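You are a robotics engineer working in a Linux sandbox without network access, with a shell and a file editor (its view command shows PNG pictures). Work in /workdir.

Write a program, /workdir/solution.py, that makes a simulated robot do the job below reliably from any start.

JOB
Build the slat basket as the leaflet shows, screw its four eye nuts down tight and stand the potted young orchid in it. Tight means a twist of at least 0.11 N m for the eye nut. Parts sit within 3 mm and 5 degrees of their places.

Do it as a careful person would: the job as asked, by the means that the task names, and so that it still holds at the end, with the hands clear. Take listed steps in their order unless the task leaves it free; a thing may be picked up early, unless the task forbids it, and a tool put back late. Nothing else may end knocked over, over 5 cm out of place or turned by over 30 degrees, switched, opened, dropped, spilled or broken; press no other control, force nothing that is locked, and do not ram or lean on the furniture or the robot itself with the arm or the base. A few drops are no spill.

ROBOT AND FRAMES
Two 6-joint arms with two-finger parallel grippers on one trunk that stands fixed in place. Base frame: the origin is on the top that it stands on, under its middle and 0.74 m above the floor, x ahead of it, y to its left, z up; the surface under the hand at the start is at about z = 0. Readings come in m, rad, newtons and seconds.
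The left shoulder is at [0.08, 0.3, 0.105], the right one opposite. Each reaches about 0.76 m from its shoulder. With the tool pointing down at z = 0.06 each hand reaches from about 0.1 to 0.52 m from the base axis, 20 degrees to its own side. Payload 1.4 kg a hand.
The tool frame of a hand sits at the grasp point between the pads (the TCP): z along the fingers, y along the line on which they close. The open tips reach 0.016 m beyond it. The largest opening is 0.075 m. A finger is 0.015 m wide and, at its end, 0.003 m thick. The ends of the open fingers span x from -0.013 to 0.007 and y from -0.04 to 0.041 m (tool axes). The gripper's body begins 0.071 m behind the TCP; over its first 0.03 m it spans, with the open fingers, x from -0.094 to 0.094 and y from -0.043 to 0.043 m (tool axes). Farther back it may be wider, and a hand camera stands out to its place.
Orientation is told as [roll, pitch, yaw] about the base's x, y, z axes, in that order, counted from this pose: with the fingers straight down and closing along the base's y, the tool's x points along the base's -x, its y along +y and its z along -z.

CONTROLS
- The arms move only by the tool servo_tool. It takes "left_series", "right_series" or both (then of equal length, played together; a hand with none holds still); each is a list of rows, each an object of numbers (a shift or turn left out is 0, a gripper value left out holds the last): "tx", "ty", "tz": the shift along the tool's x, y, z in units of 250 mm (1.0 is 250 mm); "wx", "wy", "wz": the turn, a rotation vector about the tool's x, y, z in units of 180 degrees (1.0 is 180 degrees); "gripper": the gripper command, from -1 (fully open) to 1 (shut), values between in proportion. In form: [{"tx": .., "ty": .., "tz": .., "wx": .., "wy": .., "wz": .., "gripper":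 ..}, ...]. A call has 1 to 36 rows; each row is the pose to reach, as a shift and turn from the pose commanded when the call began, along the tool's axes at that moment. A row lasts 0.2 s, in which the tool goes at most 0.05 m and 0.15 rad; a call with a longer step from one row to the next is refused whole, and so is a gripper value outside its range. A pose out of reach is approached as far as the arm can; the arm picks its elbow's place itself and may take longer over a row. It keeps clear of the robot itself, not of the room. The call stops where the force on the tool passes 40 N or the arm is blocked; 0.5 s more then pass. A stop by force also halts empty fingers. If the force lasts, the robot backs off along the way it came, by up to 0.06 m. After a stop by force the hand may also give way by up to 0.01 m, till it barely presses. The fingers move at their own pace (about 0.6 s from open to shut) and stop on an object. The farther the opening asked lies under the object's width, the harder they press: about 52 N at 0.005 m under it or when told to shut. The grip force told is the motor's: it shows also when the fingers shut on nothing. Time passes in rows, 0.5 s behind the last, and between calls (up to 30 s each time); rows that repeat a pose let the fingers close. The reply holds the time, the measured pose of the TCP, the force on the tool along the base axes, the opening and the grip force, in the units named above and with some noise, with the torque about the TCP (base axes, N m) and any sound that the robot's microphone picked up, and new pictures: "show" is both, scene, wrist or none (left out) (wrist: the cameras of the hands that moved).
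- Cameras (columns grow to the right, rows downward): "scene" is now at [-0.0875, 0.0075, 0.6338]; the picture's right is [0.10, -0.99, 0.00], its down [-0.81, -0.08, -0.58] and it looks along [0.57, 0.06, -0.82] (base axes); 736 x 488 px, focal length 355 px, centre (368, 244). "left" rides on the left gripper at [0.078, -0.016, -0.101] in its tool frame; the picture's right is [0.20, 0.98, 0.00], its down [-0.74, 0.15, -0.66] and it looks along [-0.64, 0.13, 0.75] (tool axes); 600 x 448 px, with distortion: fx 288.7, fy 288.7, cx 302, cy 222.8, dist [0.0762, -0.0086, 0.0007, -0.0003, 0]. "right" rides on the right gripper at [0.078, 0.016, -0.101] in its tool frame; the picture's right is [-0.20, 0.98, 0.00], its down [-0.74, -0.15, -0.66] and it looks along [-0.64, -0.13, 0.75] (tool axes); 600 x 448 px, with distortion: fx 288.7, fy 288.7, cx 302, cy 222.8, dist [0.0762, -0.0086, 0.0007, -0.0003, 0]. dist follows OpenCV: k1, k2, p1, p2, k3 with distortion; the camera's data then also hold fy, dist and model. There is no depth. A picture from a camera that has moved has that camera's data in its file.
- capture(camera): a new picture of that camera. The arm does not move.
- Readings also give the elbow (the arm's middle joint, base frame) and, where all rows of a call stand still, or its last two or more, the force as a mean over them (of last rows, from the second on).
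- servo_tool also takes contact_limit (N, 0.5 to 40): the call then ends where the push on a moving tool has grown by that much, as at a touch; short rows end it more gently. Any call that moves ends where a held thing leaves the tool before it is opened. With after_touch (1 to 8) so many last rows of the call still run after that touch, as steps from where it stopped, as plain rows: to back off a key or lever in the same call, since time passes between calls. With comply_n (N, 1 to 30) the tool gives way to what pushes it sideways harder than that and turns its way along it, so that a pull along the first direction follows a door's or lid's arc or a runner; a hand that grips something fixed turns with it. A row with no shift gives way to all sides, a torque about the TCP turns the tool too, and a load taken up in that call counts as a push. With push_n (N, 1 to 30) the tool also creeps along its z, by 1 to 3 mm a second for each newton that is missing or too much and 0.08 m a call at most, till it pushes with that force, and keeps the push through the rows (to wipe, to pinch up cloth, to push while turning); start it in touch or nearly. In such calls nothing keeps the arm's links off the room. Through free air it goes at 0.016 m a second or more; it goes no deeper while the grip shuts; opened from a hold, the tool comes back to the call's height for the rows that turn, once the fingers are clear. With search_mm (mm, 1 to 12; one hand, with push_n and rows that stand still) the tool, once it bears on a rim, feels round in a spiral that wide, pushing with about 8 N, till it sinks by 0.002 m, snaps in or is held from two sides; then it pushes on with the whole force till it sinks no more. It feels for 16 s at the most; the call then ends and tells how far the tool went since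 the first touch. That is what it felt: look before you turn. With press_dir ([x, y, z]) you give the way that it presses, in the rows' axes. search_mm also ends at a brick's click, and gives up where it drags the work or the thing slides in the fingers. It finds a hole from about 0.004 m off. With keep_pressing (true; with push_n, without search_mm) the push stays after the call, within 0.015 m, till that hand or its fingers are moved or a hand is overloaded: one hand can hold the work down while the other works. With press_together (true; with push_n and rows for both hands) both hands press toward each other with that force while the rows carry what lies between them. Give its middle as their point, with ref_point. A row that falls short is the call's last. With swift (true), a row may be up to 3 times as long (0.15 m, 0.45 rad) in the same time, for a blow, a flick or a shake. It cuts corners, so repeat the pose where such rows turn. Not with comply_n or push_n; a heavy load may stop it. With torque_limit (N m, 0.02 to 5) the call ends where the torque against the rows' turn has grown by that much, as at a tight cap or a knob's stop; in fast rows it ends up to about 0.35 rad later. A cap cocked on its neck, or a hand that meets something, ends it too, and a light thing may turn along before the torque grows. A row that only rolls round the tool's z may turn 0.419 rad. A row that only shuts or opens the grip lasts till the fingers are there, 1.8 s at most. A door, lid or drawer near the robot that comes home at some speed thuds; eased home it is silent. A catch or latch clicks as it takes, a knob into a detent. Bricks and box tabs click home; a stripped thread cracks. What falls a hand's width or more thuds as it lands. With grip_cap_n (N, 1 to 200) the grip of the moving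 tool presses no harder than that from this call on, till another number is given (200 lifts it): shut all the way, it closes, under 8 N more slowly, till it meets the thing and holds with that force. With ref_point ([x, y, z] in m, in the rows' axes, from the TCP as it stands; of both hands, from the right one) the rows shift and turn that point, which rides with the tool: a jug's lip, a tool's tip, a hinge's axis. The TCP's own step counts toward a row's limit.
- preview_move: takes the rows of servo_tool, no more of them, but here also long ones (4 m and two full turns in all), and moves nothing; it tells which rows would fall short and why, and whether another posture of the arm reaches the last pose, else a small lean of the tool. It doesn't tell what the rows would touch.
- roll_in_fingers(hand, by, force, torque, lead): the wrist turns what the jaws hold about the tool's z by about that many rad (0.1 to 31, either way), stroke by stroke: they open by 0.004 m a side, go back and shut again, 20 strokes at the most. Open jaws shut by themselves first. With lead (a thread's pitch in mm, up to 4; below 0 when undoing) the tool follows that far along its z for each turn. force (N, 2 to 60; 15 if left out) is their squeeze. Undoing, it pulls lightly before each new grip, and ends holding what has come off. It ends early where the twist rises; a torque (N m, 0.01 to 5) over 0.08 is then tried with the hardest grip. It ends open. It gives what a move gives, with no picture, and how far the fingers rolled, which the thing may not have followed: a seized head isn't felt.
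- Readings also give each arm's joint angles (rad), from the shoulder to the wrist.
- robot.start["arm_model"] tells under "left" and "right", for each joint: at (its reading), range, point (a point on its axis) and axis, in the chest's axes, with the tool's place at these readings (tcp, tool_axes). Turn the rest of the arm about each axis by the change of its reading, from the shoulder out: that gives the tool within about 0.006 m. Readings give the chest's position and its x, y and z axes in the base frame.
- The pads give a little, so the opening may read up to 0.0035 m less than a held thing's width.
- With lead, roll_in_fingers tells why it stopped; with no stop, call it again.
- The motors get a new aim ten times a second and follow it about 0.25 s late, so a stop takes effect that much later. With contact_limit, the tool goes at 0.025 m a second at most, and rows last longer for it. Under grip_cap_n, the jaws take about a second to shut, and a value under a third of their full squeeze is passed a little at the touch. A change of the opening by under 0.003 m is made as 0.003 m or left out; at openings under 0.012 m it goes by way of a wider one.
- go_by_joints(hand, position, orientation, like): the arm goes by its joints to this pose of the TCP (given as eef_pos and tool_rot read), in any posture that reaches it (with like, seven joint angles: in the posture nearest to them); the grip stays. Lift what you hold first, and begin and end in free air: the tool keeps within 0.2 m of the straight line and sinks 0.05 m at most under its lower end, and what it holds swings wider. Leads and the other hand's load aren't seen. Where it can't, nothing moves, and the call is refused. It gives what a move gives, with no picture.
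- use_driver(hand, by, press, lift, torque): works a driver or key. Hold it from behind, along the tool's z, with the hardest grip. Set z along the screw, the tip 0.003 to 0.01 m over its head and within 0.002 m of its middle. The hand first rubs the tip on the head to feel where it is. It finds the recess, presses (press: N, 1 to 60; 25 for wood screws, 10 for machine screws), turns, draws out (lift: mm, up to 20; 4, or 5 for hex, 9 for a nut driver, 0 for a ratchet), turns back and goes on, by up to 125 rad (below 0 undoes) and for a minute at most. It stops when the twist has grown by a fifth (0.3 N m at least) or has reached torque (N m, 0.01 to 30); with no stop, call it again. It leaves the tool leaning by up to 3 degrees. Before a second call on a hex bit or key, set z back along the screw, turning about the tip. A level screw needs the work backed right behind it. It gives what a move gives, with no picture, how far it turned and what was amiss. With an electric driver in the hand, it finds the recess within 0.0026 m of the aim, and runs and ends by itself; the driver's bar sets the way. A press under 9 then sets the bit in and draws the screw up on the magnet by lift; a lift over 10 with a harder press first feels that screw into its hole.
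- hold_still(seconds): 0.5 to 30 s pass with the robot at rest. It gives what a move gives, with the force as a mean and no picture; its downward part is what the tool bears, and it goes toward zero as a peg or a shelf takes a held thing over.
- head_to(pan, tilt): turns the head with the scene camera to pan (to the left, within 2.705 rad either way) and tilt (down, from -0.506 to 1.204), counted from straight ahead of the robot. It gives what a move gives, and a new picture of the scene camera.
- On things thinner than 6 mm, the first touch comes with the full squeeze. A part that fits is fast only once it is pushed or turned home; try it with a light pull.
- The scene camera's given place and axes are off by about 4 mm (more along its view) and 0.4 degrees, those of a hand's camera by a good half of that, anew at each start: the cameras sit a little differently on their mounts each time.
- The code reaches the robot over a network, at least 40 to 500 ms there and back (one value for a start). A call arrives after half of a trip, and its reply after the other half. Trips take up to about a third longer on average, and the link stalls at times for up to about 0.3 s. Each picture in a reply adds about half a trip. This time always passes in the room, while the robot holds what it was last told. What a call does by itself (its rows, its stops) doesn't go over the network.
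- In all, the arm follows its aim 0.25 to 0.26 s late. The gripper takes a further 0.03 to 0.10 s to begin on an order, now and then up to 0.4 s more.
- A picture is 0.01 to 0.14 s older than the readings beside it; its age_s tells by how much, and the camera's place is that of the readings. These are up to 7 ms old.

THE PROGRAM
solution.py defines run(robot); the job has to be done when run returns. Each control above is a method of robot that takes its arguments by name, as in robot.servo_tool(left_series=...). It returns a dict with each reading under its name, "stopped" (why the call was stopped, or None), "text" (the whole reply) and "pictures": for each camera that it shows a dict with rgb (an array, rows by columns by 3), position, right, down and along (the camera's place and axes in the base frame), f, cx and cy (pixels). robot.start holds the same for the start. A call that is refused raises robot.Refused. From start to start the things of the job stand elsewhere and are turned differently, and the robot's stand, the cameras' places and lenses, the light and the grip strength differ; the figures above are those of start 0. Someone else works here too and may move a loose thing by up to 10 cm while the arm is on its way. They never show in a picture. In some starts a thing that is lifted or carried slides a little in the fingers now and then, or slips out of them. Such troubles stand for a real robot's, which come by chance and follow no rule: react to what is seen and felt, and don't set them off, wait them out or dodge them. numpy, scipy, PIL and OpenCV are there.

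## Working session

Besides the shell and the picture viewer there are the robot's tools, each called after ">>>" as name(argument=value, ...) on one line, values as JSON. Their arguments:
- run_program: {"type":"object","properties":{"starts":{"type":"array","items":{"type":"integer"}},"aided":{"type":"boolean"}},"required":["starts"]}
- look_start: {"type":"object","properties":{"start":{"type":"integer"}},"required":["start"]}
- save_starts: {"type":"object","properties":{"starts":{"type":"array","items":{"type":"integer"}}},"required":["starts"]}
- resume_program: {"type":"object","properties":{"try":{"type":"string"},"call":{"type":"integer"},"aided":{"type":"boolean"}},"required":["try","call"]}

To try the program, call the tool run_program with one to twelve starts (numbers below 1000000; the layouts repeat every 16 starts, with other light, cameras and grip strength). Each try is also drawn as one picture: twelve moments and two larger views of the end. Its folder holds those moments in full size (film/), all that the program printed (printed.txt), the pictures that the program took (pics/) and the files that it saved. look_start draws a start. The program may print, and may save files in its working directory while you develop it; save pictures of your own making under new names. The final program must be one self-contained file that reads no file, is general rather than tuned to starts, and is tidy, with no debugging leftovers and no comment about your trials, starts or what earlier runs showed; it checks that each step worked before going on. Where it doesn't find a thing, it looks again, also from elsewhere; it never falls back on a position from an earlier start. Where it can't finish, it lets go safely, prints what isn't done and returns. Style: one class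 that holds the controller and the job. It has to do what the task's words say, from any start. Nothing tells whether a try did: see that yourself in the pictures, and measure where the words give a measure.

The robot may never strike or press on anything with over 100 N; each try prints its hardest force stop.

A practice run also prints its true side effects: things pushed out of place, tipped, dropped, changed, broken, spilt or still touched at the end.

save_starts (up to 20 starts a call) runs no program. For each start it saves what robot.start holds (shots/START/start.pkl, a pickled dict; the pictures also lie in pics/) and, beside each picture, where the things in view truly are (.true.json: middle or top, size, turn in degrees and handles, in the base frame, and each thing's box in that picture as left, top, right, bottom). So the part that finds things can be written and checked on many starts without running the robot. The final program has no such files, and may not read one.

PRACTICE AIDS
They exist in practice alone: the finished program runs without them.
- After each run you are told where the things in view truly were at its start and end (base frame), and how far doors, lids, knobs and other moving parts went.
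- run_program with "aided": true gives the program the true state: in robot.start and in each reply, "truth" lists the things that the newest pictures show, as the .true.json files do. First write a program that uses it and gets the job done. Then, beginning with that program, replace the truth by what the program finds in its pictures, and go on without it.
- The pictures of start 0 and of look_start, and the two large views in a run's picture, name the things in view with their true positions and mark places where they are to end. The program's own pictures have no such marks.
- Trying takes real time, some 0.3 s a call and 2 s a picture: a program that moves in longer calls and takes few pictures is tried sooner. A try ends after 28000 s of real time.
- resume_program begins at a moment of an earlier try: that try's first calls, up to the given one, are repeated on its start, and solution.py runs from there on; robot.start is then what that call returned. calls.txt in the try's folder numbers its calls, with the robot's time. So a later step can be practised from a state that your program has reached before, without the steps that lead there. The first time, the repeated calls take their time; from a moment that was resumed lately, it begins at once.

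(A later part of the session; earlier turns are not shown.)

```bash
cd /workdir; cat src/b_vision.py
```

```text
# ---------------------------------------------------------------- pictures

def picture_pose(picture):
    axes = np.array([picture['right'], picture['down'], picture['along']]).T
    return frame(Rotation.from_matrix(axes).as_matrix(), picture['position'])


def make_view(picture, pose):
    """A picture prepared for matching, with the camera's pose and lens."""
    rgb = np.asarray(picture['rgb'], np.float32)
    return SimpleNamespace(
        pose=pose, focal=np.array([picture['f'], picture.get('fy', picture['f'])]),
        centre=np.array([picture['cx'], picture['cy']]), lens=np.array(picture.get('dist', np.zeros(5)), float),
        rgb=rgb, tones=cv2.GaussianBlur(16 * np.sqrt(rgb), (0, 0), 0.7), colours=colour_maps(rgb),
        open=np.ones(rgb.shape[:2], np.uint8), hand=None)


def colour_maps(rgb):
    """For each part colour, how well each pixel matches it (0 to 1), judged against the green top."""
    logs = np.log(cv2.GaussianBlur(rgb, (0, 0), 0.8) + 6)
    red, yellow = logs[..., 0] - logs[..., 1], logs[..., 1] - logs[..., 2]
    top = (red < np.percentile(red, 25)) & (logs[..., 1] > 3.3)
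    if top.any():
        red, yellow = red - np.median(red[top]), yellow - np.median(yellow[top])

    def above(values, limit, softness):
        return np.clip((values - limit) / softness + 0.5, 0, 1)

    warm = above(red + 0.6 * yellow, 0.27, 0.1)
    brass = above(yellow - 0.5 * red, 0.25, 0.12) * above(red, 0.1, 0.1)
    ruddy = above(red - yellow, 0.21, 0.1)
    maps = {NOTHING: 1 - warm, PALE: warm * (1 - ruddy) * (1 - brass), DARK: warm * ruddy, BRASS: brass,
            GREEN: above(-abs(red + 0.02), -0.1, 0.04) * above(-abs(yellow), -0.2, 0.08),
            ANY: above(red + 0.6 * yellow, 0.3, 0.55)}
    return np.stack([maps[k] for k in range(len(maps))]).astype(np.float32)


def project(view, points):
    """Pixels of points given in the base frame; far outside the picture where they are out of view."""
    local = (points - view.pose[:3, 3]) @ view.pose[:3, :3]
    depth = np.maximum(local[..., 2], 1e-3)
    x, y = np.clip(local[..., 0] / depth, -2, 2), np.clip(local[..., 1] / depth, -2, 2)
    k1, k2, p1, p2, k3 = view.lens
    r2 = np.minimum(x * x + y * y, 3)
    gain = 1 + r2 * (k1 + r2 * (k2 + r2 * k3))
    bent = np.stack([x * gain + 2 * p1 * x * y + p2 * (r2 + 2 * x * x),
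                     y * gain + p1 * (r2 + 2 * y * y) + 2 * p2 * x * y], axis=-1)
    return bent * view.focal + view.centre


def sample(image, pixels):
    if not pixels.size:
        return np.zeros(pixels.shape[:-1] + image.shape[2:], image.dtype)
    pixels = pixels.astype(np.float32)
    grid = pixels if pixels.ndim == 3 else pixels[:, None]
    values = cv2.remap(image, grid, None, cv2.INTER_LINEAR, borderMode=cv2.BORDER_CONSTANT)
    return values if pixels.ndim == 3 else values[:, 0]


def cover(view, points, margin):
    """Mark the picture as hidden behind the convex body with these corners."""
    hull = cv2.convexHull(np.round(project(view, points)).astype(np.int32))
    cv2.fillConvexPoly(view.open, hull, 0)
    cv2.polylines(view.open, [hull], True, 0, 2 * margin + 1)


def in_sight(view, points, others=()):
    """Which points lie in the picture and are hidden neither by the robot nor by the other things."""
    pixels = project(view, points)
    height, width = view.open.shape
    seen = (pixels > 4).all(1) & (pixels < [width - 5, height - 5]).all(1) & (points[:, 2] > -0.02)
    seen &= sample(view.open, pixels) > 0
    for shape, pose in others:
        back = inv(pose)
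        eye, local = place(back, view.pose[:3, 3]), place(back, points)
        for shift in 0.0015 * np.vstack([view.pose[:3, :2].T, -view.pose[:3, :2].T]) @ pose[:3, :3]:
            seen &= cast(shape, eye, local + shift)[0] > 1
    return seen


def probes(view, shape, pose, others=()):
    """Points (in the shape's frame) just either side of its edges, with the colour due there."""
    eye = place(inv(pose), view.pose[:3, 3])
    points, tangents = outline(shape, eye)
    reach = np.maximum(0.0018, 1.6 * norm(points - eye, axis=1, keepdims=True) / view.focal[0])
    side = unit(np.cross(tangents, points - eye)) * reach
    points = np.vstack([points + side, points - side])
    points = points[in_sight(view, place(pose, points), others)]
    colours = cast(shape, eye, points)[1]
    return points[colours != ANY], colours[colours != ANY]


def colour_match(view, points, colours, poses):
    """For each pose, the mean over the due colours of how well the picture shows them."""
    pixels = project(view, place(poses, points))
    seen = sample(view.open, pixels)
    kinds = [k for k in np.unique(colours) if (colours == k).sum() > 3]
    weights = np.sqrt([(colours == k).sum() for k in kinds])
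    scores = [np.where(seen[:, colours == k], sample(view.colours[k], pixels[:, colours == k]), 0.4).mean(1)
              for k in kinds]
    return weights @ np.array(scores) / weights.sum() if kinds else np.zeros(len(poses))


def rough_poses(view, shape, guess, covariance, others, rng):
    """A few poses near the guess at which the shape's colours match the picture best."""
    points, colours = probes(view, shape, guess, others)
    if len(points) < 20:
        return []
    few = rng.permutation(len(points))[:300]
    points, colours = points[few], colours[few]
    root = np.linalg.cholesky(covariance)

    def merit(draws):
        return colour_match(view, points, colours, nudge(guess, draws @ root.T)) - 0.002 * (draws ** 2).sum(1)

    draws = 1.3 * rng.normal(size=(1200, 6))
    draws = draws[np.argsort(-merit(draws))[:60]]
    spots = project(view, place(nudge(guess, draws @ root.T), points[:20]))
    found, left = [], np.ones(len(draws), bool)
    while left.any() and len(found) < 3:
        best = np.argmax(left)
        left &= norm(spots - spots[best], axis=2).mean(1) > 6
        draw = draws[best]
        for size in (0.5, 0.3, 0.2, 0.1):
            near = draw + size * rng.normal(size=(120, 6)) * (np.arange(120) > 0)[:, None]
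            draw = near[np.argmax(merit(near))]
        found.append(nudge(guess, root @ draw))
    return found


def find_edges(view, pixels, normals, radius):
    """Along each normal, the distance to the clearest colour step nearby and its strength."""
    steps = np.arange(-radius - 1, radius + 1.01, 0.5)
    line = pixels[:, None] + steps[None, :, None] * normals[:, None]
    along = (normals[:, ::-1] * [-1, 1])[:, None]
    profile = sum(sample(view.tones, line + k * along) for k in (-1, 0, 1)) / 3
    slope, steps = norm(profile[:, 2:] - profile[:, :-2], axis=2), steps[1:-1]
    peaks = (slope[:, 1:-1] >= slope[:, :-2]) & (slope[:, 1:-1] >= slope[:, 2:])
    merit = peaks * np.sqrt(slope[:, 1:-1]) * np.exp(-0.5 * (steps[1:-1] / radius) ** 2)
    rows, best = np.arange(len(pixels)), merit.argmax(1) + 1
    before, at, after = slope[rows, best - 1], slope[rows, best], slope[rows, best + 1]
    fine = 0.25 * (before - after) / np.minimum(before - 2 * at + after, -1e-6)
    return steps[best] + np.clip(fine, -0.5, 0.5), at * peaks.any(1)


def refine(view, shape, pose, guess, covariance, others=(), radii=(5, 4, 3, 2, 2, 1.5, 1.5)):
    """Pull the shape's edges onto those of the picture, starting from the pose."""
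    prior = inv(covariance)
    for radius in radii:
        points, tangents = outline(shape, place(inv(pose), view.pose[:3, 3]))
        points, tangents = place(pose, points), tangents @ pose[:3, :3].T
        seen = in_sight(view, points, others) & ((points[:, 2] > 0.004) | (not shape.boxes))
        if seen.sum() < 15:
            return None
        points, tangents = points[seen], tangents[seen]
        pixels = project(view, points)
        slopes = np.stack([project(view, points + 1e-5 * axis) - pixels for axis in EYE], axis=2) / 1e-5
        normals = unit(np.einsum('nij,nj->ni', slopes, tangents)[:, ::-1] * [1, -1])
        gaps, strength = find_edges(view, pixels, normals, radius)
        push = np.einsum('ni,nij->nj', normals, slopes)
        rows = np.c_[np.cross(points - pose[:3, 3], push), push]
        trust = np.clip((strength - 1.5) / 6, 0, 1) / EDGE_NOISE ** 2
        step = np.zeros(6)
        for scale in (radius / 2, radius / 3, radius / 4):
            weights = trust / (1 + ((gaps - rows @ step) / scale) ** 2)
            information = rows.T @ (rows * weights[:, None])
            step = np.linalg.solve(information + prior, rows.T @ (weights * gaps) - prior @ offset(guess, pose))
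        pose = nudge(pose, step)
    shift = offset(guess, pose)
    on_edge = (abs(gaps - rows @ step) < 0.7) & (strength > 2.5)
    colour = colour_match(view, *probes(view, shape, pose, others), pose[None])[0]
    return SimpleNamespace(pose=pose, information=information, count=len(points), edges=on_edge.mean(),
                           colour=colour, surprise=shift @ prior @ shift)


def locate(view, shape, guess, covariance, others=()):
    """The best fit of the shape near the guess, or None if the picture doesn't show it there."""
    def worth(fit):
        return merit(fit) - 0.002 * fit.surprise

    def fits_from(starts):
        return list(filter(None, (refine(view, shape, start, guess, covariance, others) for start in starts)))

    fits = fits_from([guess, *rough_poses(view, shape, guess, covariance, others, np.random.default_rng(0))])
    best = max(fits, key=worth, default=None)
    if best and best.edges < 0.9 and len(shape.boxes) == 1:  # little but its holes holds a slat lengthwise
        fits += fits_from(best.pose @ flat(np.array([-9, -6, -3, 3, 6, 9]) / 1000, 0))
    return max((fit for fit in fits if fit.edges > 0.5 and fit.colour > 0.5 and fit.surprise < 60), key=worth, default=None)


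# ---------------------------------------------------------------- the table from above

def from_above(view, images, level, hidden):
    """Pictures laid out over the grid at a height, with a stand-in value where the view is blocked."""
    pixels = project(view, GRID + level * UP)
    seen = sample(view.open, pixels) > 0
    return [np.where(seen, sample(image, pixels), np.float32(hidden)) for image in images]


def cells(points):
    """Rows and columns of the grid under these points."""
    index = np.rint((points[..., :2] - GRID[0, 0, :2]) / CELL).astype(int)
    return np.clip(index[..., 0], 0, GRID.shape[0] - 1), np.clip(index[..., 1], 0, GRID.shape[1] - 1)


def disc(radius):
    return cv2.getStructuringElement(cv2.MORPH_ELLIPSE, (2 * round(radius / CELL) + 1,) * 2)


def distances(free):
    """How far each cell is from the nearest one that isn't free."""
    return CELL * cv2.distanceTransform(free.astype(np.uint8), cv2.DIST_L2, 5)


def stamp(heights, points):
    """Raise a height map to the top of a convex body."""
    mask = np.zeros(heights.shape, np.uint8)
    cv2.fillConvexPoly(mask, cv2.convexHull(np.stack(cells(points)[::-1], axis=1).astype(np.int32)), 1)
    np.maximum(heights, mask * np.float32(points[:, 2].max()), out=heights)


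def closeness(points, field):
    """For each set of points, the cost of how far it reaches into the field's margins."""
    under = cells(points)
    return sum(cost * np.clip((heights[under] - points[..., 2] - 0.003).max(-1) / 0.004, 0, 1)
               for cost, heights in zip(MARGINS.values(), field))


def sightings(view, half, colour, level, within, count):
    """Feet, the likeliest first, at which a patch of this half size shows in the colour with the
    green top round it."""
    inner, outer = from_above(view, view.colours[[colour, GREEN]], level, 0)
    spots = GRID[within & (cv2.blur(inner, (3, 3)) > 0.2)]
    spots = spots[np.random.default_rng(0).permutation(len(spots))[:2500]]
    inner = np.maximum(inner, from_above(view, [0 * view.colours[colour]], level, 0.4)[0])
    lattice = np.array(list(itertools.product(*(np.linspace(-1, 1, 3 + int(size / 0.012)) for size in half), [0])))
    core = lattice * [*half, 0] * 0.8
    rim = lattice[abs(lattice).max(1) == 1] * np.add([*half, 0], 0.016)
    yaws = np.arange(0, np.pi, np.pi / 36) if max(half) > 0.03 else np.zeros(1)
    scores = np.array([sum(weight * image[cells(spots[:, None] + points @ about(2, yaw).T)].mean(1)
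                           for weight, image, points in ((1, inner, core), (0.5, outer, rim))) for yaw in yaws])
    best, feet = scores.max(0), []
    while len(feet) < count and best.max(initial=0) > 0.6:
        foot = flat(*spots[best.argmax(), :2], yaws[scores[:, best.argmax()].argmax()])
        best[(abs(place(inv(foot), spots)[:, :2]) < np.add(half, 0.016)).all(1)] = 0
        feet.append(foot)
    return feet


def silhouette_match(view, shape, pose):
    """How well a small shape's silhouette matches the picture nearby, and its pose where it does so best."""
    eye, step, back = view.pose[:3, 3], 0.0015, inv(pose)
    middle = place(pose, np.vstack(shape.pieces).mean(0))
    across = unit(np.cross(middle - eye, view.pose[:3, 1]))
    axes = np.array([across, unit(np.cross(middle - eye, across))]) * step
    screen = middle + np.stack(np.mgrid[-26:27, -26:27], axis=-1) @ axes
    pixels = project(view, screen)
    image = sample(view.colours[ANY], pixels) * sample(view.open, pixels)
    window = screen[8:-8, 8:-8]
    filled = np.isfinite(cast(shape, place(back, eye), place(back, window.reshape(-1, 3)))[0])
    blur = 1.1 * norm(middle - eye) / view.focal[0] / step
    template = cv2.GaussianBlur(filled.reshape(window.shape[:2]).astype(np.float32), (0, 0), blur)
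    scores = cv2.matchTemplate(image, template, cv2.TM_CCOEFF_NORMED)
    ray = middle + np.subtract(np.unravel_index(scores.argmax(), scores.shape), 8) @ axes - eye
    return scores.max(), frame(EYE, eye + ray * (middle - eye)[2] / ray[2] - middle) @ pose


def holes_show(view, pose):
    """How much darker than the wood the darkest spot near the ends of a slat's upper face is; None if hidden."""
    ends = [place(pose, np.outer(side * np.linspace(0.036, 0.062, 27), EYE[0])) + LAYER / 2 * UP for side in (-1, 1)]
    light = [sample(view.rgb.sum(2), project(view, end)) + 10 for end in ends if in_sight(view, end).mean() > 0.8]
    return max((1 - np.percentile(line[line > 10], 5) / np.median(line) for line in light), default=None)


def merit(fit):
    return fit.edges + fit.colour


def identify(view, forms, foot):
    """The part that the picture shows near this foot, in which of its forms and just where; or None."""
    if forms[0].kind == 'nut':
        found = [(*silhouette_match(view, form.shape, foot @ flat(0, 0, yaw) @ form.rest), form)
                 for form in forms for yaw in np.arange(0, form.period, np.pi / 18)]
        match, pose, form = max(found, key=lambda entry: entry[0] + 0.03 * bool(entry[2].becomes))
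        score = 2 * match
    else:
        fit = locate(view, forms[0].shape, foot @ forms[0].rest, spread(0.01, 0.06, 0.006, 0.001))
        if not fit or fit.colour < 0.75:
            return None
        score, form, pose = merit(fit), forms[0], fit.pose
    return SimpleNamespace(form=form, shape=form.shape, pose=grounded(pose @ inv(form.rest)) @ form.rest, merit=score)


def fixtures(view):
    """Heights of what else stands on the table, and of the walls: whatever isn't seen to be green
    top, as high as it could be for all that the view shows."""
    green = from_above(view, [view.colours[GREEN]], 0, 0)[0] > 0.5
    _, labels, stats, _ = cv2.connectedComponentsWithStats(cv2.erode(green.astype(np.uint8), disc(0.008)))
    large = (labels > 0) & (stats[labels, cv2.CC_STAT_AREA] > 0.01 / CELL ** 2)
    if not large.any():
        raise Setback('the table top is not in view')
    room = np.zeros(green.shape, np.float32)
    stamp(room, np.vstack([GRID[large], GRID[large] - EYE[0]]) + UP)
    room = cv2.dilate(room, disc(0.008)) > 0
    taken = (from_above(view, [view.colours[GREEN]], 0, 1)[0] < 0.5) & room & (GRID[..., 0] > 0.1)
    taken = cv2.morphologyEx(taken.astype(np.uint8), cv2.MORPH_OPEN, disc(0.008)) > 0
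    heights, standing = np.zeros(green.shape, np.float32), taken
    for level in np.arange(0.01, 0.3, 0.01):
        heights[standing] = level
        standing = standing & (from_above(view, [view.colours[GREEN]], level, 0)[0] < 0.5)
    return np.where(room, np.minimum(heights, 0.03 + 2.5 * distances(taken)), np.float32(1))
```

```bash
cd /workdir; ls runs | tail -8; W=200 tmp/lg 030_start19 178 230 all
```

```text
028_start19
028_start20
029_start0
029_start1
030_start18
030_start19
030_start20
030_start21
 178  417.8   . L 14  (319,294,493 y-179 t85) F [-0.9, 0.4, 0.0] Tz -0.01 w 0.022 
 179  418.8  > find_basket view
 179  418.8  < find_basket (201,6,0 y-91 t0) cpu 0.4
 179  418.8  parts ['orchid(227,-319,0 y-0 t0)1.79', 'nut~(206,116,10 y-130 t77)1.91', 'nut~(152,-207,10 y170 t77)1.90', 'nut~(215,-108,10 y120 t77)1.92', 'nut(333,-64,0 y170 t0)1.78'] missing [0, 0, 
 179  418.8 > add nut
 179  418.8  > choose_grip [nut~(206,116,10 y-130 t77) nut~(152,-207,10 y170 t77) nut~(215,-108,10 y120 t77) nut(333,-64,0 y170 t0)]
 179  418.8  < choose_grip [right nut(333,-64,0 y170 t0) 1] cpu 0.1
 179  418.8  > take right nut(333,-64,0 y170 t0) 1
 180  425.9   . R 14  (333,-64,65 y170 t0) F [0.4, -0.2, -0.4] Tz 0.03 w 0.0298 
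 180  425.9   sight nut None moved [0. 0. 0.] TRUE d(18.7,1.4) z6.0 yaw-114 tilt103
 180  425.9   parts ['orchid(227,-319,0 y-0 t0)1.79', 'nut~(206,116,10 y-130 t77)1.91', 'nut~(152,-207,10 y170 t77)1.90', 'nut~(215,-108,10 y120 t77)1.92', 'nut~(332,-75,10 y-110 t77)1.86'] missing [0
 180  425.9  < take False cpu 1.5
 180  425.9  > choose_grip [nut~(206,116,10 y-130 t77) nut~(152,-207,10 y170 t77) nut~(215,-108,10 y120 t77) nut~(332,-75,10 y-110 t77)]
 180  425.9  < choose_grip [right nut~(332,-75,10 y-110 t77) 5] cpu 0.1
 180  425.9  > take right nut~(332,-75,10 y-110 t77) 5
 181  428.9   . R 3  (312,-68,47 y160 t0) F [0.8, 0.6, -0.1] Tz -0.02 w 0.045 
 181  428.9   sight nut n120 e0.85 c0.98 s2.7(332,-76,8 y-113 t77) moved [ 0.3 -0.8 -1.8] TRUE d(2.1,-3.6) z6.0 yaw-114 tilt103
 181  428.9   > grasp right nut~(332,-76,8 y-113 t77) 5
 182  430.8    . R 3  (312,-67,31 y157 t0) F [0.0, 0.3, 0.4] Tz 0.03 w 0.045 
 182  430.8    > lower right (312,-67,17 y157 t0) 0.0030 0.0500 3
 183  433.0     . R 8 {'contact_limit': 3} (312,-67,14 y157 t0) F [-0.5, 0.1, -0.6] Tz 0.0 w 0.045 
 183  433.0    < lower -0.0024 cpu 0.0
 184  434.4    . R 3 {'grip_cap_n': 200} (312,-67,14 y156 t0) F [-1.3, -0.7, 0.6] Tz -0.05 w 0.0251 
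 185  435.6    . R 3  (312,-67,45 y157 t0) F [0.1, 0.4, -0.3] Tz 0.02 w 0.0251 
 185  435.6    sight_load True [ 0.6  0.4 -1.8] [ 0.1 -0.3  0.4]
 185  435.6  < take True cpu 1.2
 185  435.6  > choose_way right nut
 185  435.6  > put_down right
 185  435.6   > choose_spot right
 185  435.6   < choose_spot [nut (355,-231,0 y-6 t0) (357,-214,10 y-6 t77)] cpu 0.2
 185  435.6   > lay right (357,-214,10 y-6 t77)
 186  440.1    . R 15  (352,-236,47 y-98 t0) F [-0.6, -0.4, 0.1] Tz 0.01 w 0.0251 
 186  440.1    sight_load True [0.9 0.6 0.1] [ 0.5 -0.  -0.2]
 187  441.7    . R 3  (353,-236,23 y-98 t1) F [0.1, -0.7, 0.2] Tz -0.05 w 0.0251 
 187  441.7    > lower right (354,-235,15 y-98 t2) 0.0050 0.0400 3
 188  443.9     . R 8 {'contact_limit': 3} (354,-236,14 y-98 t1) F [-0.3, 1.0, 1.4] Tz -0.02 w 0.0251 ["stopped in row 8 (right hand): the force on the tool changed by as much as was asked; the comman
 188  443.9    < lower -0.0013 cpu 0.0
 189  445.3    . R 3  (349,-236,14 y-98 t3) F [-2.0, 0.7, 1.8] Tz -0.05 w 0.045 
 189  445.3 > add nut
 189  445.3  > choose_grip [nut~(206,116,10 y-130 t77) nut~(152,-207,10 y170 t77) nut~(215,-108,10 y120 t77) nut~(357,-214,10 y-6 t77)]
 189  445.3  < choose_grip [right nut~(357,-214,10 y-6 t77) 1] cpu 0.2
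 189  445.3  > take right nut~(357,-214,10 y-6 t77) 1
 190  451.6   . R 27  (353,-239,49 y84 t33) F [-0.4, -0.3, 0.1] Tz 0.02 w 0.045 
 190  451.6   sight nut n112 e0.71 c0.97 s13.9(353,-215,5 y-7 t77) moved [-3.3 -1.2 -4.9] TRUE d(-1.8,-5.5) z6.0 yaw-7 tilt103
 190  451.6   > grasp right nut~(353,-215,5 y-7 t77) 1
 191  453.8    . R 3  (350,-240,27 y82 t33) F [-0.2, -0.5, 0.0] Tz 0.0 w 0.045 
 191  453.8    > lower right (350,-240,14 y83 t33) 0.0030 0.0500 3
 192  456.0     . R 8 {'contact_limit': 3} (350,-240,12 y83 t33) F [-0.1, -0.4, 0.6] Tz -0.02 w 0.045 
 192  456.0    < lower -0.0021 cpu 0.0
 193  457.4    . R 3 {'grip_cap_n': 200} (350,-240,12 y83 t33) F [0.0, -0.7, 1.8] Tz 0.0 w 0.0251 
 194  458.6    . R 3  (351,-240,43 y83 t33) F [0.6, 0.1, -0.6] Tz 0.04 w 0.0251 
 194  458.6    sight_load True [-0.5 -0.4  1.2] [ 1.7 -0.8  3.5]
 194  458.6  < take True cpu 1.4
 194  458.6  > choose_way right nut
 194  458.6  > put_down right
 194  458.6   > choose_spot right
 194  458.6   < choose_spot [nut (431,-319,0 y38 t0) (431,-319,3 y38 t17)] cpu 0.1
 194  458.6   > lay right (431,-319,3 y38 t17)
 195  463.2    . R 17  (428,-312,62 y129 t52) F [0.3, 0.8, -0.1] Tz -0.01 w 0.0251 
 195  463.2    sight_load True [-0.  -0.3  0.1] [0.  0.1 0.1]
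 196  464.8    . R 3  (429,-312,38 y129 t52) F [-1.4, -0.6, 0.7] Tz 0.0 w 0.0251 
 196  464.8    > lower right (429,-313,32 y129 t52) 0.0050 0.0400 3
 197  467.0     . R 7 {'contact_limit': 3} (430,-315,29 y129 t53) F [0.2, 0.5, -0.6] Tz 0.01 w 0.0251 ["stopped in row 7 (right hand): the force on the tool changed by as much as was asked; the comman
 197  467.0    < lower -0.0026 cpu 0.0
 198  468.4    . R 3  (430,-315,29 y129 t53) F [-0.8, -0.5, 0.3] Tz 0.0 w 0.045 
 198  468.4 > add nut
 198  468.4  > choose_grip [nut~(206,116,10 y-130 t77) nut~(152,-207,10 y170 t77) nut~(215,-108,10 y120 t77) nut(431,-319,0 y38 t0)]
 198  468.4  < choose_grip [right nut(431,-319,0 y38 t0) 0] cpu 0.4
 198  468.4  > take right nut(431,-319,0 y38 t0) 0
 199  473.4   . R 19  (430,-319,66 y-143 t0) F [-0.1, 0.3, 1.2] Tz 0.01 w 0.0301 
 199  473.4   sight nut n98 e0.80 c0.96 s0.7(431,-320,-1 y38 t0) moved [-0.5 -1.7 -0.5] TRUE d(-2.1,-7.4) z18.0 yaw37 tilt0
 199  473.4   > grasp right nut(431,-320,-1 y38 t0) 0
 200  475.1    . R 3  (431,-321,42 y-143 t0) F [0.6, 0.2, 0.3] Tz -0.02 w 0.0301 
 200  475.1    > lower right (431,-320,29 y-142 t0) 0 0.1200 8
 201  476.3     . R 3 {'contact_limit': 8} (431,-320,29 y-142 t0) F [0.0, 0.4, -0.1] Tz 0.0 w 0.0301 
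 201  476.3    < lower -0.0001 cpu 0.0
 202  477.7    . R 3 {'grip_cap_n': 200} (432,-319,29 y-142 t0) F [-0.7, 1.1, -0.8] Tz 0.01 w 0.005 
 203  478.9    . R 3  (432,-320,62 y-142 t0) F [0.3, 0.1, -0.9] Tz -0.03 w 0.005 
 203  478.9    sight_load True [ 0.1 -0.   0.1] [-1.4 -0.6 -0.9]
 203  478.9  < take True cpu 0.9
 203  478.9  > choose_way right nut
 203  478.9  < choose_way [3 (52,-52,105 y-105 t0)] cpu 0.0
 203  478.9  > gauge right (34,-52,90 y-105 t0)
 204  484.1   . R 21  (147,-30,137 y-16 t1) F [0.5, 0.9, 0.2] Tz -0.01 w 0.005 
 204  484.1   > compare right 0.0060
 204  484.1    sight_load True [-0.  0. -0.] [-0.1  0.1 -0.1]
 204  484.1    sight floor n380 e0.82 c0.91 s10.0(199,-0,3 y-90 t0) moved [-1.2 -6.5  3.4] TRUE d(4.4,-1.2) z49.0 yaw90 tilt0
 204  484.1   < compare [(199,-0,3 y-90 t0) (30,-53,106 y-106 t1)] cpu 1.2
 204  484.1   > lower right (147,-35,113 y-15 t0) 0 0.0700 5
 205  487.3    . R 8 {'contact_limit': 5} (146,-32,125 y-15 t0) F [0.1, -1.5, -0.8] Tz -0.03 w 0.005 ["stopped in row 7 (right hand): the force on the tool changed by as much as was asked; the command
 206  488.4    . R 4 {'contact_limit': 5} (147,-32,125 y-15 t1) F [0.4, -1.3, -1.2] Tz -0.01 w 0.005 ["stopped in row 2 (right hand): the force on the tool changed by as much as was asked; the command
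 206  488.4   < lower 0.0115 cpu 0.0
 207  489.2   . R 1  (147,-32,124 y-15 t0) F [-0.4, -0.1, 1.7] Tz 0.01 w 0.005 
 207  489.2   > compare right
 207  489.2    sight_load True [-0.  -0.  -0.1] [-0.1  0.1  0.2]
 207  489.2    sight floor n379 e0.81 c0.91 s7.2(199,-0,3 y-90 t0) moved [ 0.1 -0.1  3.1] TRUE d(4.5,-1.3) z49.0 yaw90 tilt0
 207  489.2   < compare [(199,-0,3 y-90 t0) (32,-53,94 y-105 t0)] cpu 1.0
 208  491.2   . R 2  (147,-31,137 y-15 t0) F [-0.1, -1.2, -0.1] Tz 0.02 w 0.005 
 208  491.2  > onto_rods right (52,-52,0 y-105 t0) [0. 0. 0.] 0.0960 3
 209  492.6   . R 3  (149,-53,139 y-15 t0) F [0.4, -0.4, 0.0] Tz -0.02 w 0.005 
 209  492.6   > compare right 0.0060
 209  492.6    sight_load True [0.  0.  0.1] [ 0.1 -0.1  0.2]
 209  492.6    sight floor n410 e0.87 c0.89 s6.1(200,-1,3 y-90 t0) moved [ 0.7 -0.5  3.1] TRUE d(5.2,-1.8) z49.0 yaw90 tilt0
 209  492.6   < compare [(200,-1,3 y-90 t0) (53,-54,104 y-105 t0)] cpu 2.3
 210  496.0   . R 2  (150,-55,139 y-15 t0) F [-0.2, 0.9, 0.1] Tz 0.0 w 0.005 
 210  496.0   > compare right 0.0020
 210  496.0    sight_load True [0. 0. 0.] [-0.  -0.1 -0.1]
 210  496.0    sight floor n414 e0.86 c0.90 s6.3(200,-1,3 y-90 t0) moved [-0.   0.1  3. ] TRUE d(5.2,-1.7) z49.0 yaw90 tilt0
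 210  496.0   < compare [(200,-1,3 y-90 t0) (55,-53,104 y-105 t1)] cpu 1.7
 211  498.7   . R 2  (150,-55,139 y-15 t0) F [-0.2, 2.1, 0.0] Tz 0.0 w 0.005 
 211  498.7   > compare right 0.0020
 211  498.7    sight_load True [0. 0. 0.] [ 0.1 -0.  -0.1]
 211  498.7    sight floor n419 e0.88 c0.91 s6.8(200,-0,3 y-90 t0) moved [-0.5  0.3  3.1] TRUE d(4.7,-1.4) z49.0 yaw90 tilt0
 211  498.7   < compare [(200,-0,3 y-90 t0) (54,-52,105 y-105 t0)] cpu 1.0
 212  500.5   . R 1  (149,-54,135 y-15 t0) F [0.4, -0.1, 0.0] Tz 0.03 w 0.005 
 213  501.4   . R 1  (149,-55,134 y-15 t0) F [-0.9, 0.5, 0.2] Tz 0.02 w 0.005 
 214  502.2   . R 1  (149,-54,134 y-15 t0) F [0.3, 1.8, -0.3] Tz -0.03 w 0.005 
 214  502.2   > lower right (149,-54,123 y-15 t0) 0 0.0700 5
 215  503.5    . R 4 {'contact_limit': 5} (148,-53,129 y-15 t1) F [0.6, -1.8, 0.2] Tz -0.04 w 0.0047 ["stopped in row 4 (right hand): the force on the tool changed by as much as was asked; the command
 216  504.6    . R 3 {'contact_limit': 5} (148,-54,129 y-15 t1) F [1.1, -1.0, -1.2] Tz -0.01 w 0.0047 ["stopped in row 2 (right hand): the force on the tool changed by as much as was asked; the comman
 216  504.6   < lower 0.0062 cpu 0.1
 217  505.4   . R 1  (149,-54,129 y-15 t0) F [0.4, 0.2, 3.7] Tz -0.01 w 0.0047 
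 217  505.4   > compare right
 217  505.4    sight_load True [-0.  -0.  -0.1] [-0.1  0.1 -0. ]
 217  505.4    sight floor n404 e0.83 c0.92 s12.2(198,-2,3 y-91 t1) moved [-1.5 -1.6  2.8] TRUE d(4.2,-1.0) z49.0 yaw89 tilt0
 217  505.4   < compare [(198,-2,3 y-91 t1) (52,-51,95 y-104 t0)] cpu 1.1
 217  505.4  < onto_rods (198,-2,3 y-91 t1) cpu 6.4
 217  505.4  > screw right
 218  509.6   . R 12 {'push_n': 10, 'torque_limit': 0.15} (143,-54,126 y166 t1) F [2.4, -2.2, 10.1] Tz 0.01 w 0.0047 
 219  512.4   . R 10 {'swift': True} (149,-53,125 y-15 t0) F [-0.3, 0.9, -0.6] Tz -0.03 w 0.0378 
 220  513.5   . R 3  (149,-54,127 y-15 t0) F [-0.2, 0.5, 0.9] Tz 0.0 w 0.005 
 221  516.5   . R 12 {'push_n': 10, 'torque_limit': 0.15} (141,-53,124 y166 t0) F [2.2, -0.6, 12.1] Tz 0.04 w 0.005 
 222  519.4   . R 10 {'swift': True} (149,-54,123 y-15 t0) F [0.5, 1.7, 0.6] Tz 0.03 w 0.0378 
 223  520.6   . R 3  (148,-55,127 y-15 t0) F [0.0, -0.4, -0.3] Tz -0.01 w 0.0047 
 224  523.6   . R 12 {'push_n': 20, 'torque_limit': 0.15} (139,-54,121 y166 t1) F [3.4, -1.9, 20.5] Tz 0.01 w 0.0047 
 225  526.4   . R 10 {'swift': True} (148,-53,118 y-15 t0) F [0.3, 0.3, 0.9] Tz -0.01 w 0.0378 
 226  527.6   . R 3  (148,-56,125 y-15 t1) F [0.3, -0.8, -4.0] Tz -0.01 w 0.0155 
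 226  527.6   !! Setback the nut is not in the fingers
 227  529.0 . R 3  (148,-55,126 y-15 t1) F [-0.5, 0.5, -1.1] Tz -0.01 w 0.0214 
 227  529.0 > survey
 228  534.3   . R 23  (313,-299,494 y-179 t85) F [0.1, 0.0, -0.5] Tz 0.0 w 0.0214 
 229  535.4  > find_basket view
 229  535.4  < find_basket (193,2,0 y-92 t0) cpu 0.6
 229  535.4  parts ['orchid(227,-319,0 y-0 t0)1.79', 'nut~(206,116,10 y-130 t77)1.91', 'nut~(152,-207,10 y170 t77)1.90', 'nut~(215,-108,10 y120 t77)1.92'] missing [0, 0, 0, 1]
 229  535.4  > search left
 229  535.4   > calibrate left
 230  541.5   . L 11  (315,161,162 y152 t18) F [0.0, 0.1, 0.8] Tz 0.02 w 0.0747 
 230  541.5   parts ['orchid(227,-319,0 y-0 t0)1.79', 'nut~(206,116,10 y-130 t77)1.91', 'nut~(152,-207,10 y170 t77)1.90', 'nut~(215,-108,10 y120 t77)1.92'] missing [0, 0, 0, 1]
```

```bash
cd /workdir; for r in 18 20 21; do echo == $r; grep -n '> screw' runs/030_start$r/out.txt; done; cat > tmp/scr.sh <<'E'
#!/bin/bash
# lines of screw steps
f=$(ls -d /workdir/runs/$1*)/out.txt
awk '/> screw/{on=1} on&&/> (add|survey|put_down|inspect)/{on=0} on' $f | sed -e "s/'push_n'/P/; s/'torque_limit'/TL/; s/{'swift': True}/SW/; s/stopped in row/st/" | cut -c1-${W:-150}
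E
chmod +x tmp/scr.sh; tmp/scr.sh 030_start18
```

```text
== 18
897: 310  755.3  > screw right
1041: 385  953.4  > screw right
== 20
695: 211  514.5  > screw left
837: 284  690.7  > screw left
== 21
617: 193  508.2  > screw left
996: 362  898.1  > screw left
 310  755.3  > screw right
 311  760.4   . R 12 {P: 10, TL: 0.15} (163,-86,123 y152 t0) F [3.0, -3.4, 11.4] Tz 0.02 w 0.0046 
 312  763.7   . R 10 SW (164,-83,123 y-29 t0) F [-0.1, 0.4, 0.5] Tz 0.01 w 0.0378 
 313  765.3   . R 3  (163,-85,123 y-29 t0) F [0.5, -1.0, -0.2] Tz -0.02 w 0.0046 
 314  768.7   . R 12 {P: 10, TL: 0.15} (161,-87,122 y151 t1) F [2.4, -0.8, 6.9] Tz 0.0 w 0.0046 
 315  772.1   . R 10 SW (163,-87,122 y-29 t1) F [-0.6, -1.4, -0.3] Tz 0.0 w 0.0378 
 316  773.6   . R 3  (164,-86,123 y-30 t0) F [0.1, 0.3, 0.9] Tz 0.01 w 0.0046 
 317  777.1   . R 12 {P: 20, TL: 0.15} (160,-85,121 y151 t1) F [0.5, -1.8, 18.7] Tz 0.0 w 0.0046 
 318  780.4   . R 10 SW (164,-85,119 y-30 t0) F [0.1, -0.2, -0.4] Tz -0.04 w 0.0378 
 319  782.0   . R 3  (163,-85,123 y-30 t1) F [-0.3, -1.2, -0.7] Tz -0.04 w 0.0049 
 320  785.4   . R 12 {P: 20, TL: 0.15} (160,-85,121 y151 t1) F [0.6, -1.8, 18.1] Tz 0.03 w 0.0049 
 321  788.6   . R 10 SW (163,-85,120 y-30 t0) F [1.4, 1.1, 0.8] Tz 0.0 w 0.0378 
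 322  790.1   . R 3  (163,-85,122 y-29 t0) F [0.8, 0.8, 0.2] Tz -0.02 w 0.0046 
 323  793.6   . R 12 {P: 20, TL: 0.15} (160,-84,120 y151 t1) F [3.7, -1.8, 19.1] Tz 0.02 w 0.0049 
 324  796.8   . R 10 SW (164,-86,119 y-29 t0) F [0.7, 1.0, 0.2] Tz -0.02 w 0.0378 
 325  798.4   . R 3  (162,-85,122 y-29 t0) F [0.1, -0.5, -2.1] Tz -0.02 w 0.0049 
 326  801.7   . R 12 {P: 20, TL: 0.15} (159,-85,120 y151 t1) F [0.7, 0.1, 20.2] Tz 0.0 w 0.0049 
 327  804.9   . R 10 SW (163,-85,118 y-30 t0) F [0.7, 0.8, 0.1] Tz 0.01 w 0.0378 
 328  806.5   . R 3  (162,-86,122 y-29 t0) F [1.2, 0.7, -1.0] Tz 0.04 w 0.0049 
 329  809.9   . R 12 {P: 20, TL: 0.15} (159,-85,119 y151 t1) F [1.3, -0.1, 20.5] Tz 0.03 w 0.0049 
 330  813.1   . R 10 SW (163,-85,118 y-30 t0) F [0.3, 2.0, 0.3] Tz -0.02 w 0.0378 
 331  814.7   . R 3  (162,-86,121 y-30 t0) F [-0.7, -0.3, 0.6] Tz -0.02 w 0.0049 
 332  818.1   . R 12 {P: 20, TL: 0.15} (159,-85,119 y151 t1) F [1.0, 1.0, 17.8] Tz 0.05 w 0.0049 
 333  821.5   . R 10 SW (163,-85,118 y-30 t0) F [0.4, 1.1, -0.3] Tz -0.02 w 0.0378 
 334  823.2   . R 3  (162,-86,121 y-29 t1) F [-0.1, -1.4, -0.8] Tz 0.0 w 0.0049 
 335  826.6   . R 12 {P: 20, TL: 0.15} (158,-85,119 y151 t1) F [-0.5, 0.0, 19.2] Tz 0.02 w 0.0049 
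 336  829.8   . R 10 SW (161,-85,117 y-29 t0) F [0.3, -0.4, 0.9] Tz -0.05 w 0.0378 
 337  831.4   . R 3  (163,-87,120 y-29 t0) F [-1.0, -0.1, -1.4] Tz 0.03 w 0.0049 
 338  836.1   . R 18 {P: 20, TL: 0.15} (160,-86,118 y151 t1) F [-0.4, -0.6, 19.0] Tz 0.04 w 0.0049 
 339  839.3   . R 10 SW (164,-87,117 y-30 t0) F [0.0, 0.4, 0.4] Tz 0.0 w 0.0378 
 340  840.8   . R 3  (163,-87,120 y-30 t1) F [-0.5, -1.0, 0.4] Tz -0.01 w 0.0049 
 341  845.4   . R 18 {P: 20, TL: 0.15} (158,-85,118 y151 t1) F [2.4, -1.9, 20.5] Tz -0.04 w 0.0049 
 342  849.0   . R 10 SW (163,-84,115 y-30 t0) F [0.2, 1.1, 0.6] Tz 0.0 w 0.0378 
 343  850.6   . R 3  (163,-86,120 y-29 t1) F [-0.8, 0.6, 0.1] Tz -0.02 w 0.0049 
 344  855.2   . R 18 {P: 20, TL: 0.15} (159,-85,117 y151 t1) F [1.6, 0.1, 20.2] Tz 0.11 w 0.0049 
 345  858.0   . R 9 {P: 24} (158,-85,115 y145 t2) F [1.7, -1.1, 23.2] Tz 0.03 w 0.0049 
 346  861.5   . R 10 SW (163,-87,113 y-36 t1) F [0.9, 0.1, 0.6] Tz -0.01 w 0.0378 
 347  863.0   . R 3  (163,-86,119 y-36 t0) F [0.1, 0.6, 0.8] Tz -0.02 w 0.0049 
 348  865.0   . R 18 {P: 20, TL: 0.15} (163,-87,119 y-54 t1) F [-0.9, 1.6, 4.0] Tz -0.05 w 0.0049 ['st 5 (right hand): the torque grew by the amount a
 349  867.8   . R 9 {P: 24} (163,-88,117 y-60 t1) F [-2.2, 1.6, 22.5] Tz 0.12 w 0.0049 
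 350  870.6   . R 9 {P: 24} (163,-89,116 y-67 t0) F [-3.5, 2.7, 23.9] Tz 0.16 w 0.0049 
 351  873.4   . R 9 {P: 24} (162,-90,116 y-73 t1) F [-2.8, 3.4, 24.6] Tz 0.24 w 0.0049 
 352  875.0   . R 2 SW (163,-87,116 y-74 t0) F [0.8, 0.5, 0.2] Tz 0.02 w 0.0378 
 385  953.4  > screw right
 386  958.3   . R 12 {P: 10, TL: 0.15} (264,-90,122 y149 t1) F [4.6, -3.6, 10.1] Tz 0.02 w 0.0049 
 387  961.6   . R 10 SW (266,-91,122 y-32 t0) F [0.1, -0.8, -0.3] Tz 0.01 w 0.0378 
 388  963.2   . R 3  (266,-91,122 y-31 t0) F [0.4, 0.5, 0.9] Tz 0.02 w 0.0046 
 389  966.6   . R 12 {P: 10, TL: 0.15} (265,-90,121 y149 t1) F [1.0, -3.4, 8.4] Tz 0.04 w 0.0046 
 390  969.9   . R 10 SW (266,-89,121 y-31 t0) F [0.3, 0.3, 0.0] Tz 0.01 w 0.0378 
 391  971.5   . R 3  (266,-91,123 y-31 t0) F [-0.7, -1.2, 0.7] Tz 0.0 w 0.0046 
 392  975.2   . R 12 {P: 20, TL: 0.15} (264,-91,120 y149 t0) F [3.0, -2.2, 19.2] Tz -0.02 w 0.0046 
 393  978.4   . R 10 SW (267,-91,119 y-31 t0) F [0.2, 0.4, 0.1] Tz 0.01 w 0.0378 
 394  980.0   . R 3  (266,-91,122 y-31 t0) F [1.7, 0.1, -0.7] Tz 0.0 w 0.0046 
 395  983.5   . R 12 {P: 20, TL: 0.15} (263,-90,120 y149 t0) F [0.5, -0.6, 17.7] Tz 0.05 w 0.0046 
 396  986.6   . R 10 SW (266,-90,118 y-32 t0) F [0.4, 1.7, 0.1] Tz -0.02 w 0.0378 
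 397  988.0   . R 3  (265,-92,121 y-32 t0) F [-0.4, -0.7, 5.9] Tz 0.01 w 0.0046 ['stops so far: 1, the hardest at 40 N', 'st 2 (right hand): the force
 397  988.0   !! Refused row 3 steps farther than a row can; nothing moved
Traceback (most recent call last):
  File "/workdir/dev/tr.py", line 75, in g
    try: r=f(s,*a,**k)
           ~^^^^^^^^^^
  File "/workdir/dev/core.py", line 1532, in screw
    seated = not self.servo(hand, rows, push_n=push, **({} if wringing else {TL: 0.15}))
                 ~~~~~~~~~~^^^^^^^^^^^^^^^^^^^^^^^^^^^^^^^^^^^^^^^^^^^^^^^^^^^^^^^^^^^^^^^^^^^^^^^^^
  File "/workdir/dev/core.py", line 876, in servo
    reply = self.call('servo_tool', **{hand + '_series': rows}, show=show, **options)
  File "/workdir/dev/tr.py", line 31, in call
    r=super().call(control,**kw); s.n+=1
  File "/workdir/dev/core.py", line 787, in call
    self.reply = {**self.reply, 'pictures': {}, **getattr(self.robot, control)(**arguments)}
                                                  ~~~~~~~~~~~~~~~~~~~~~~~~~~~~^^^^^^^^^^^^^
Refused: row 3 steps farther than a row can; nothing moved
Setback: row 3 steps farther than a row can; nothing moved.
```

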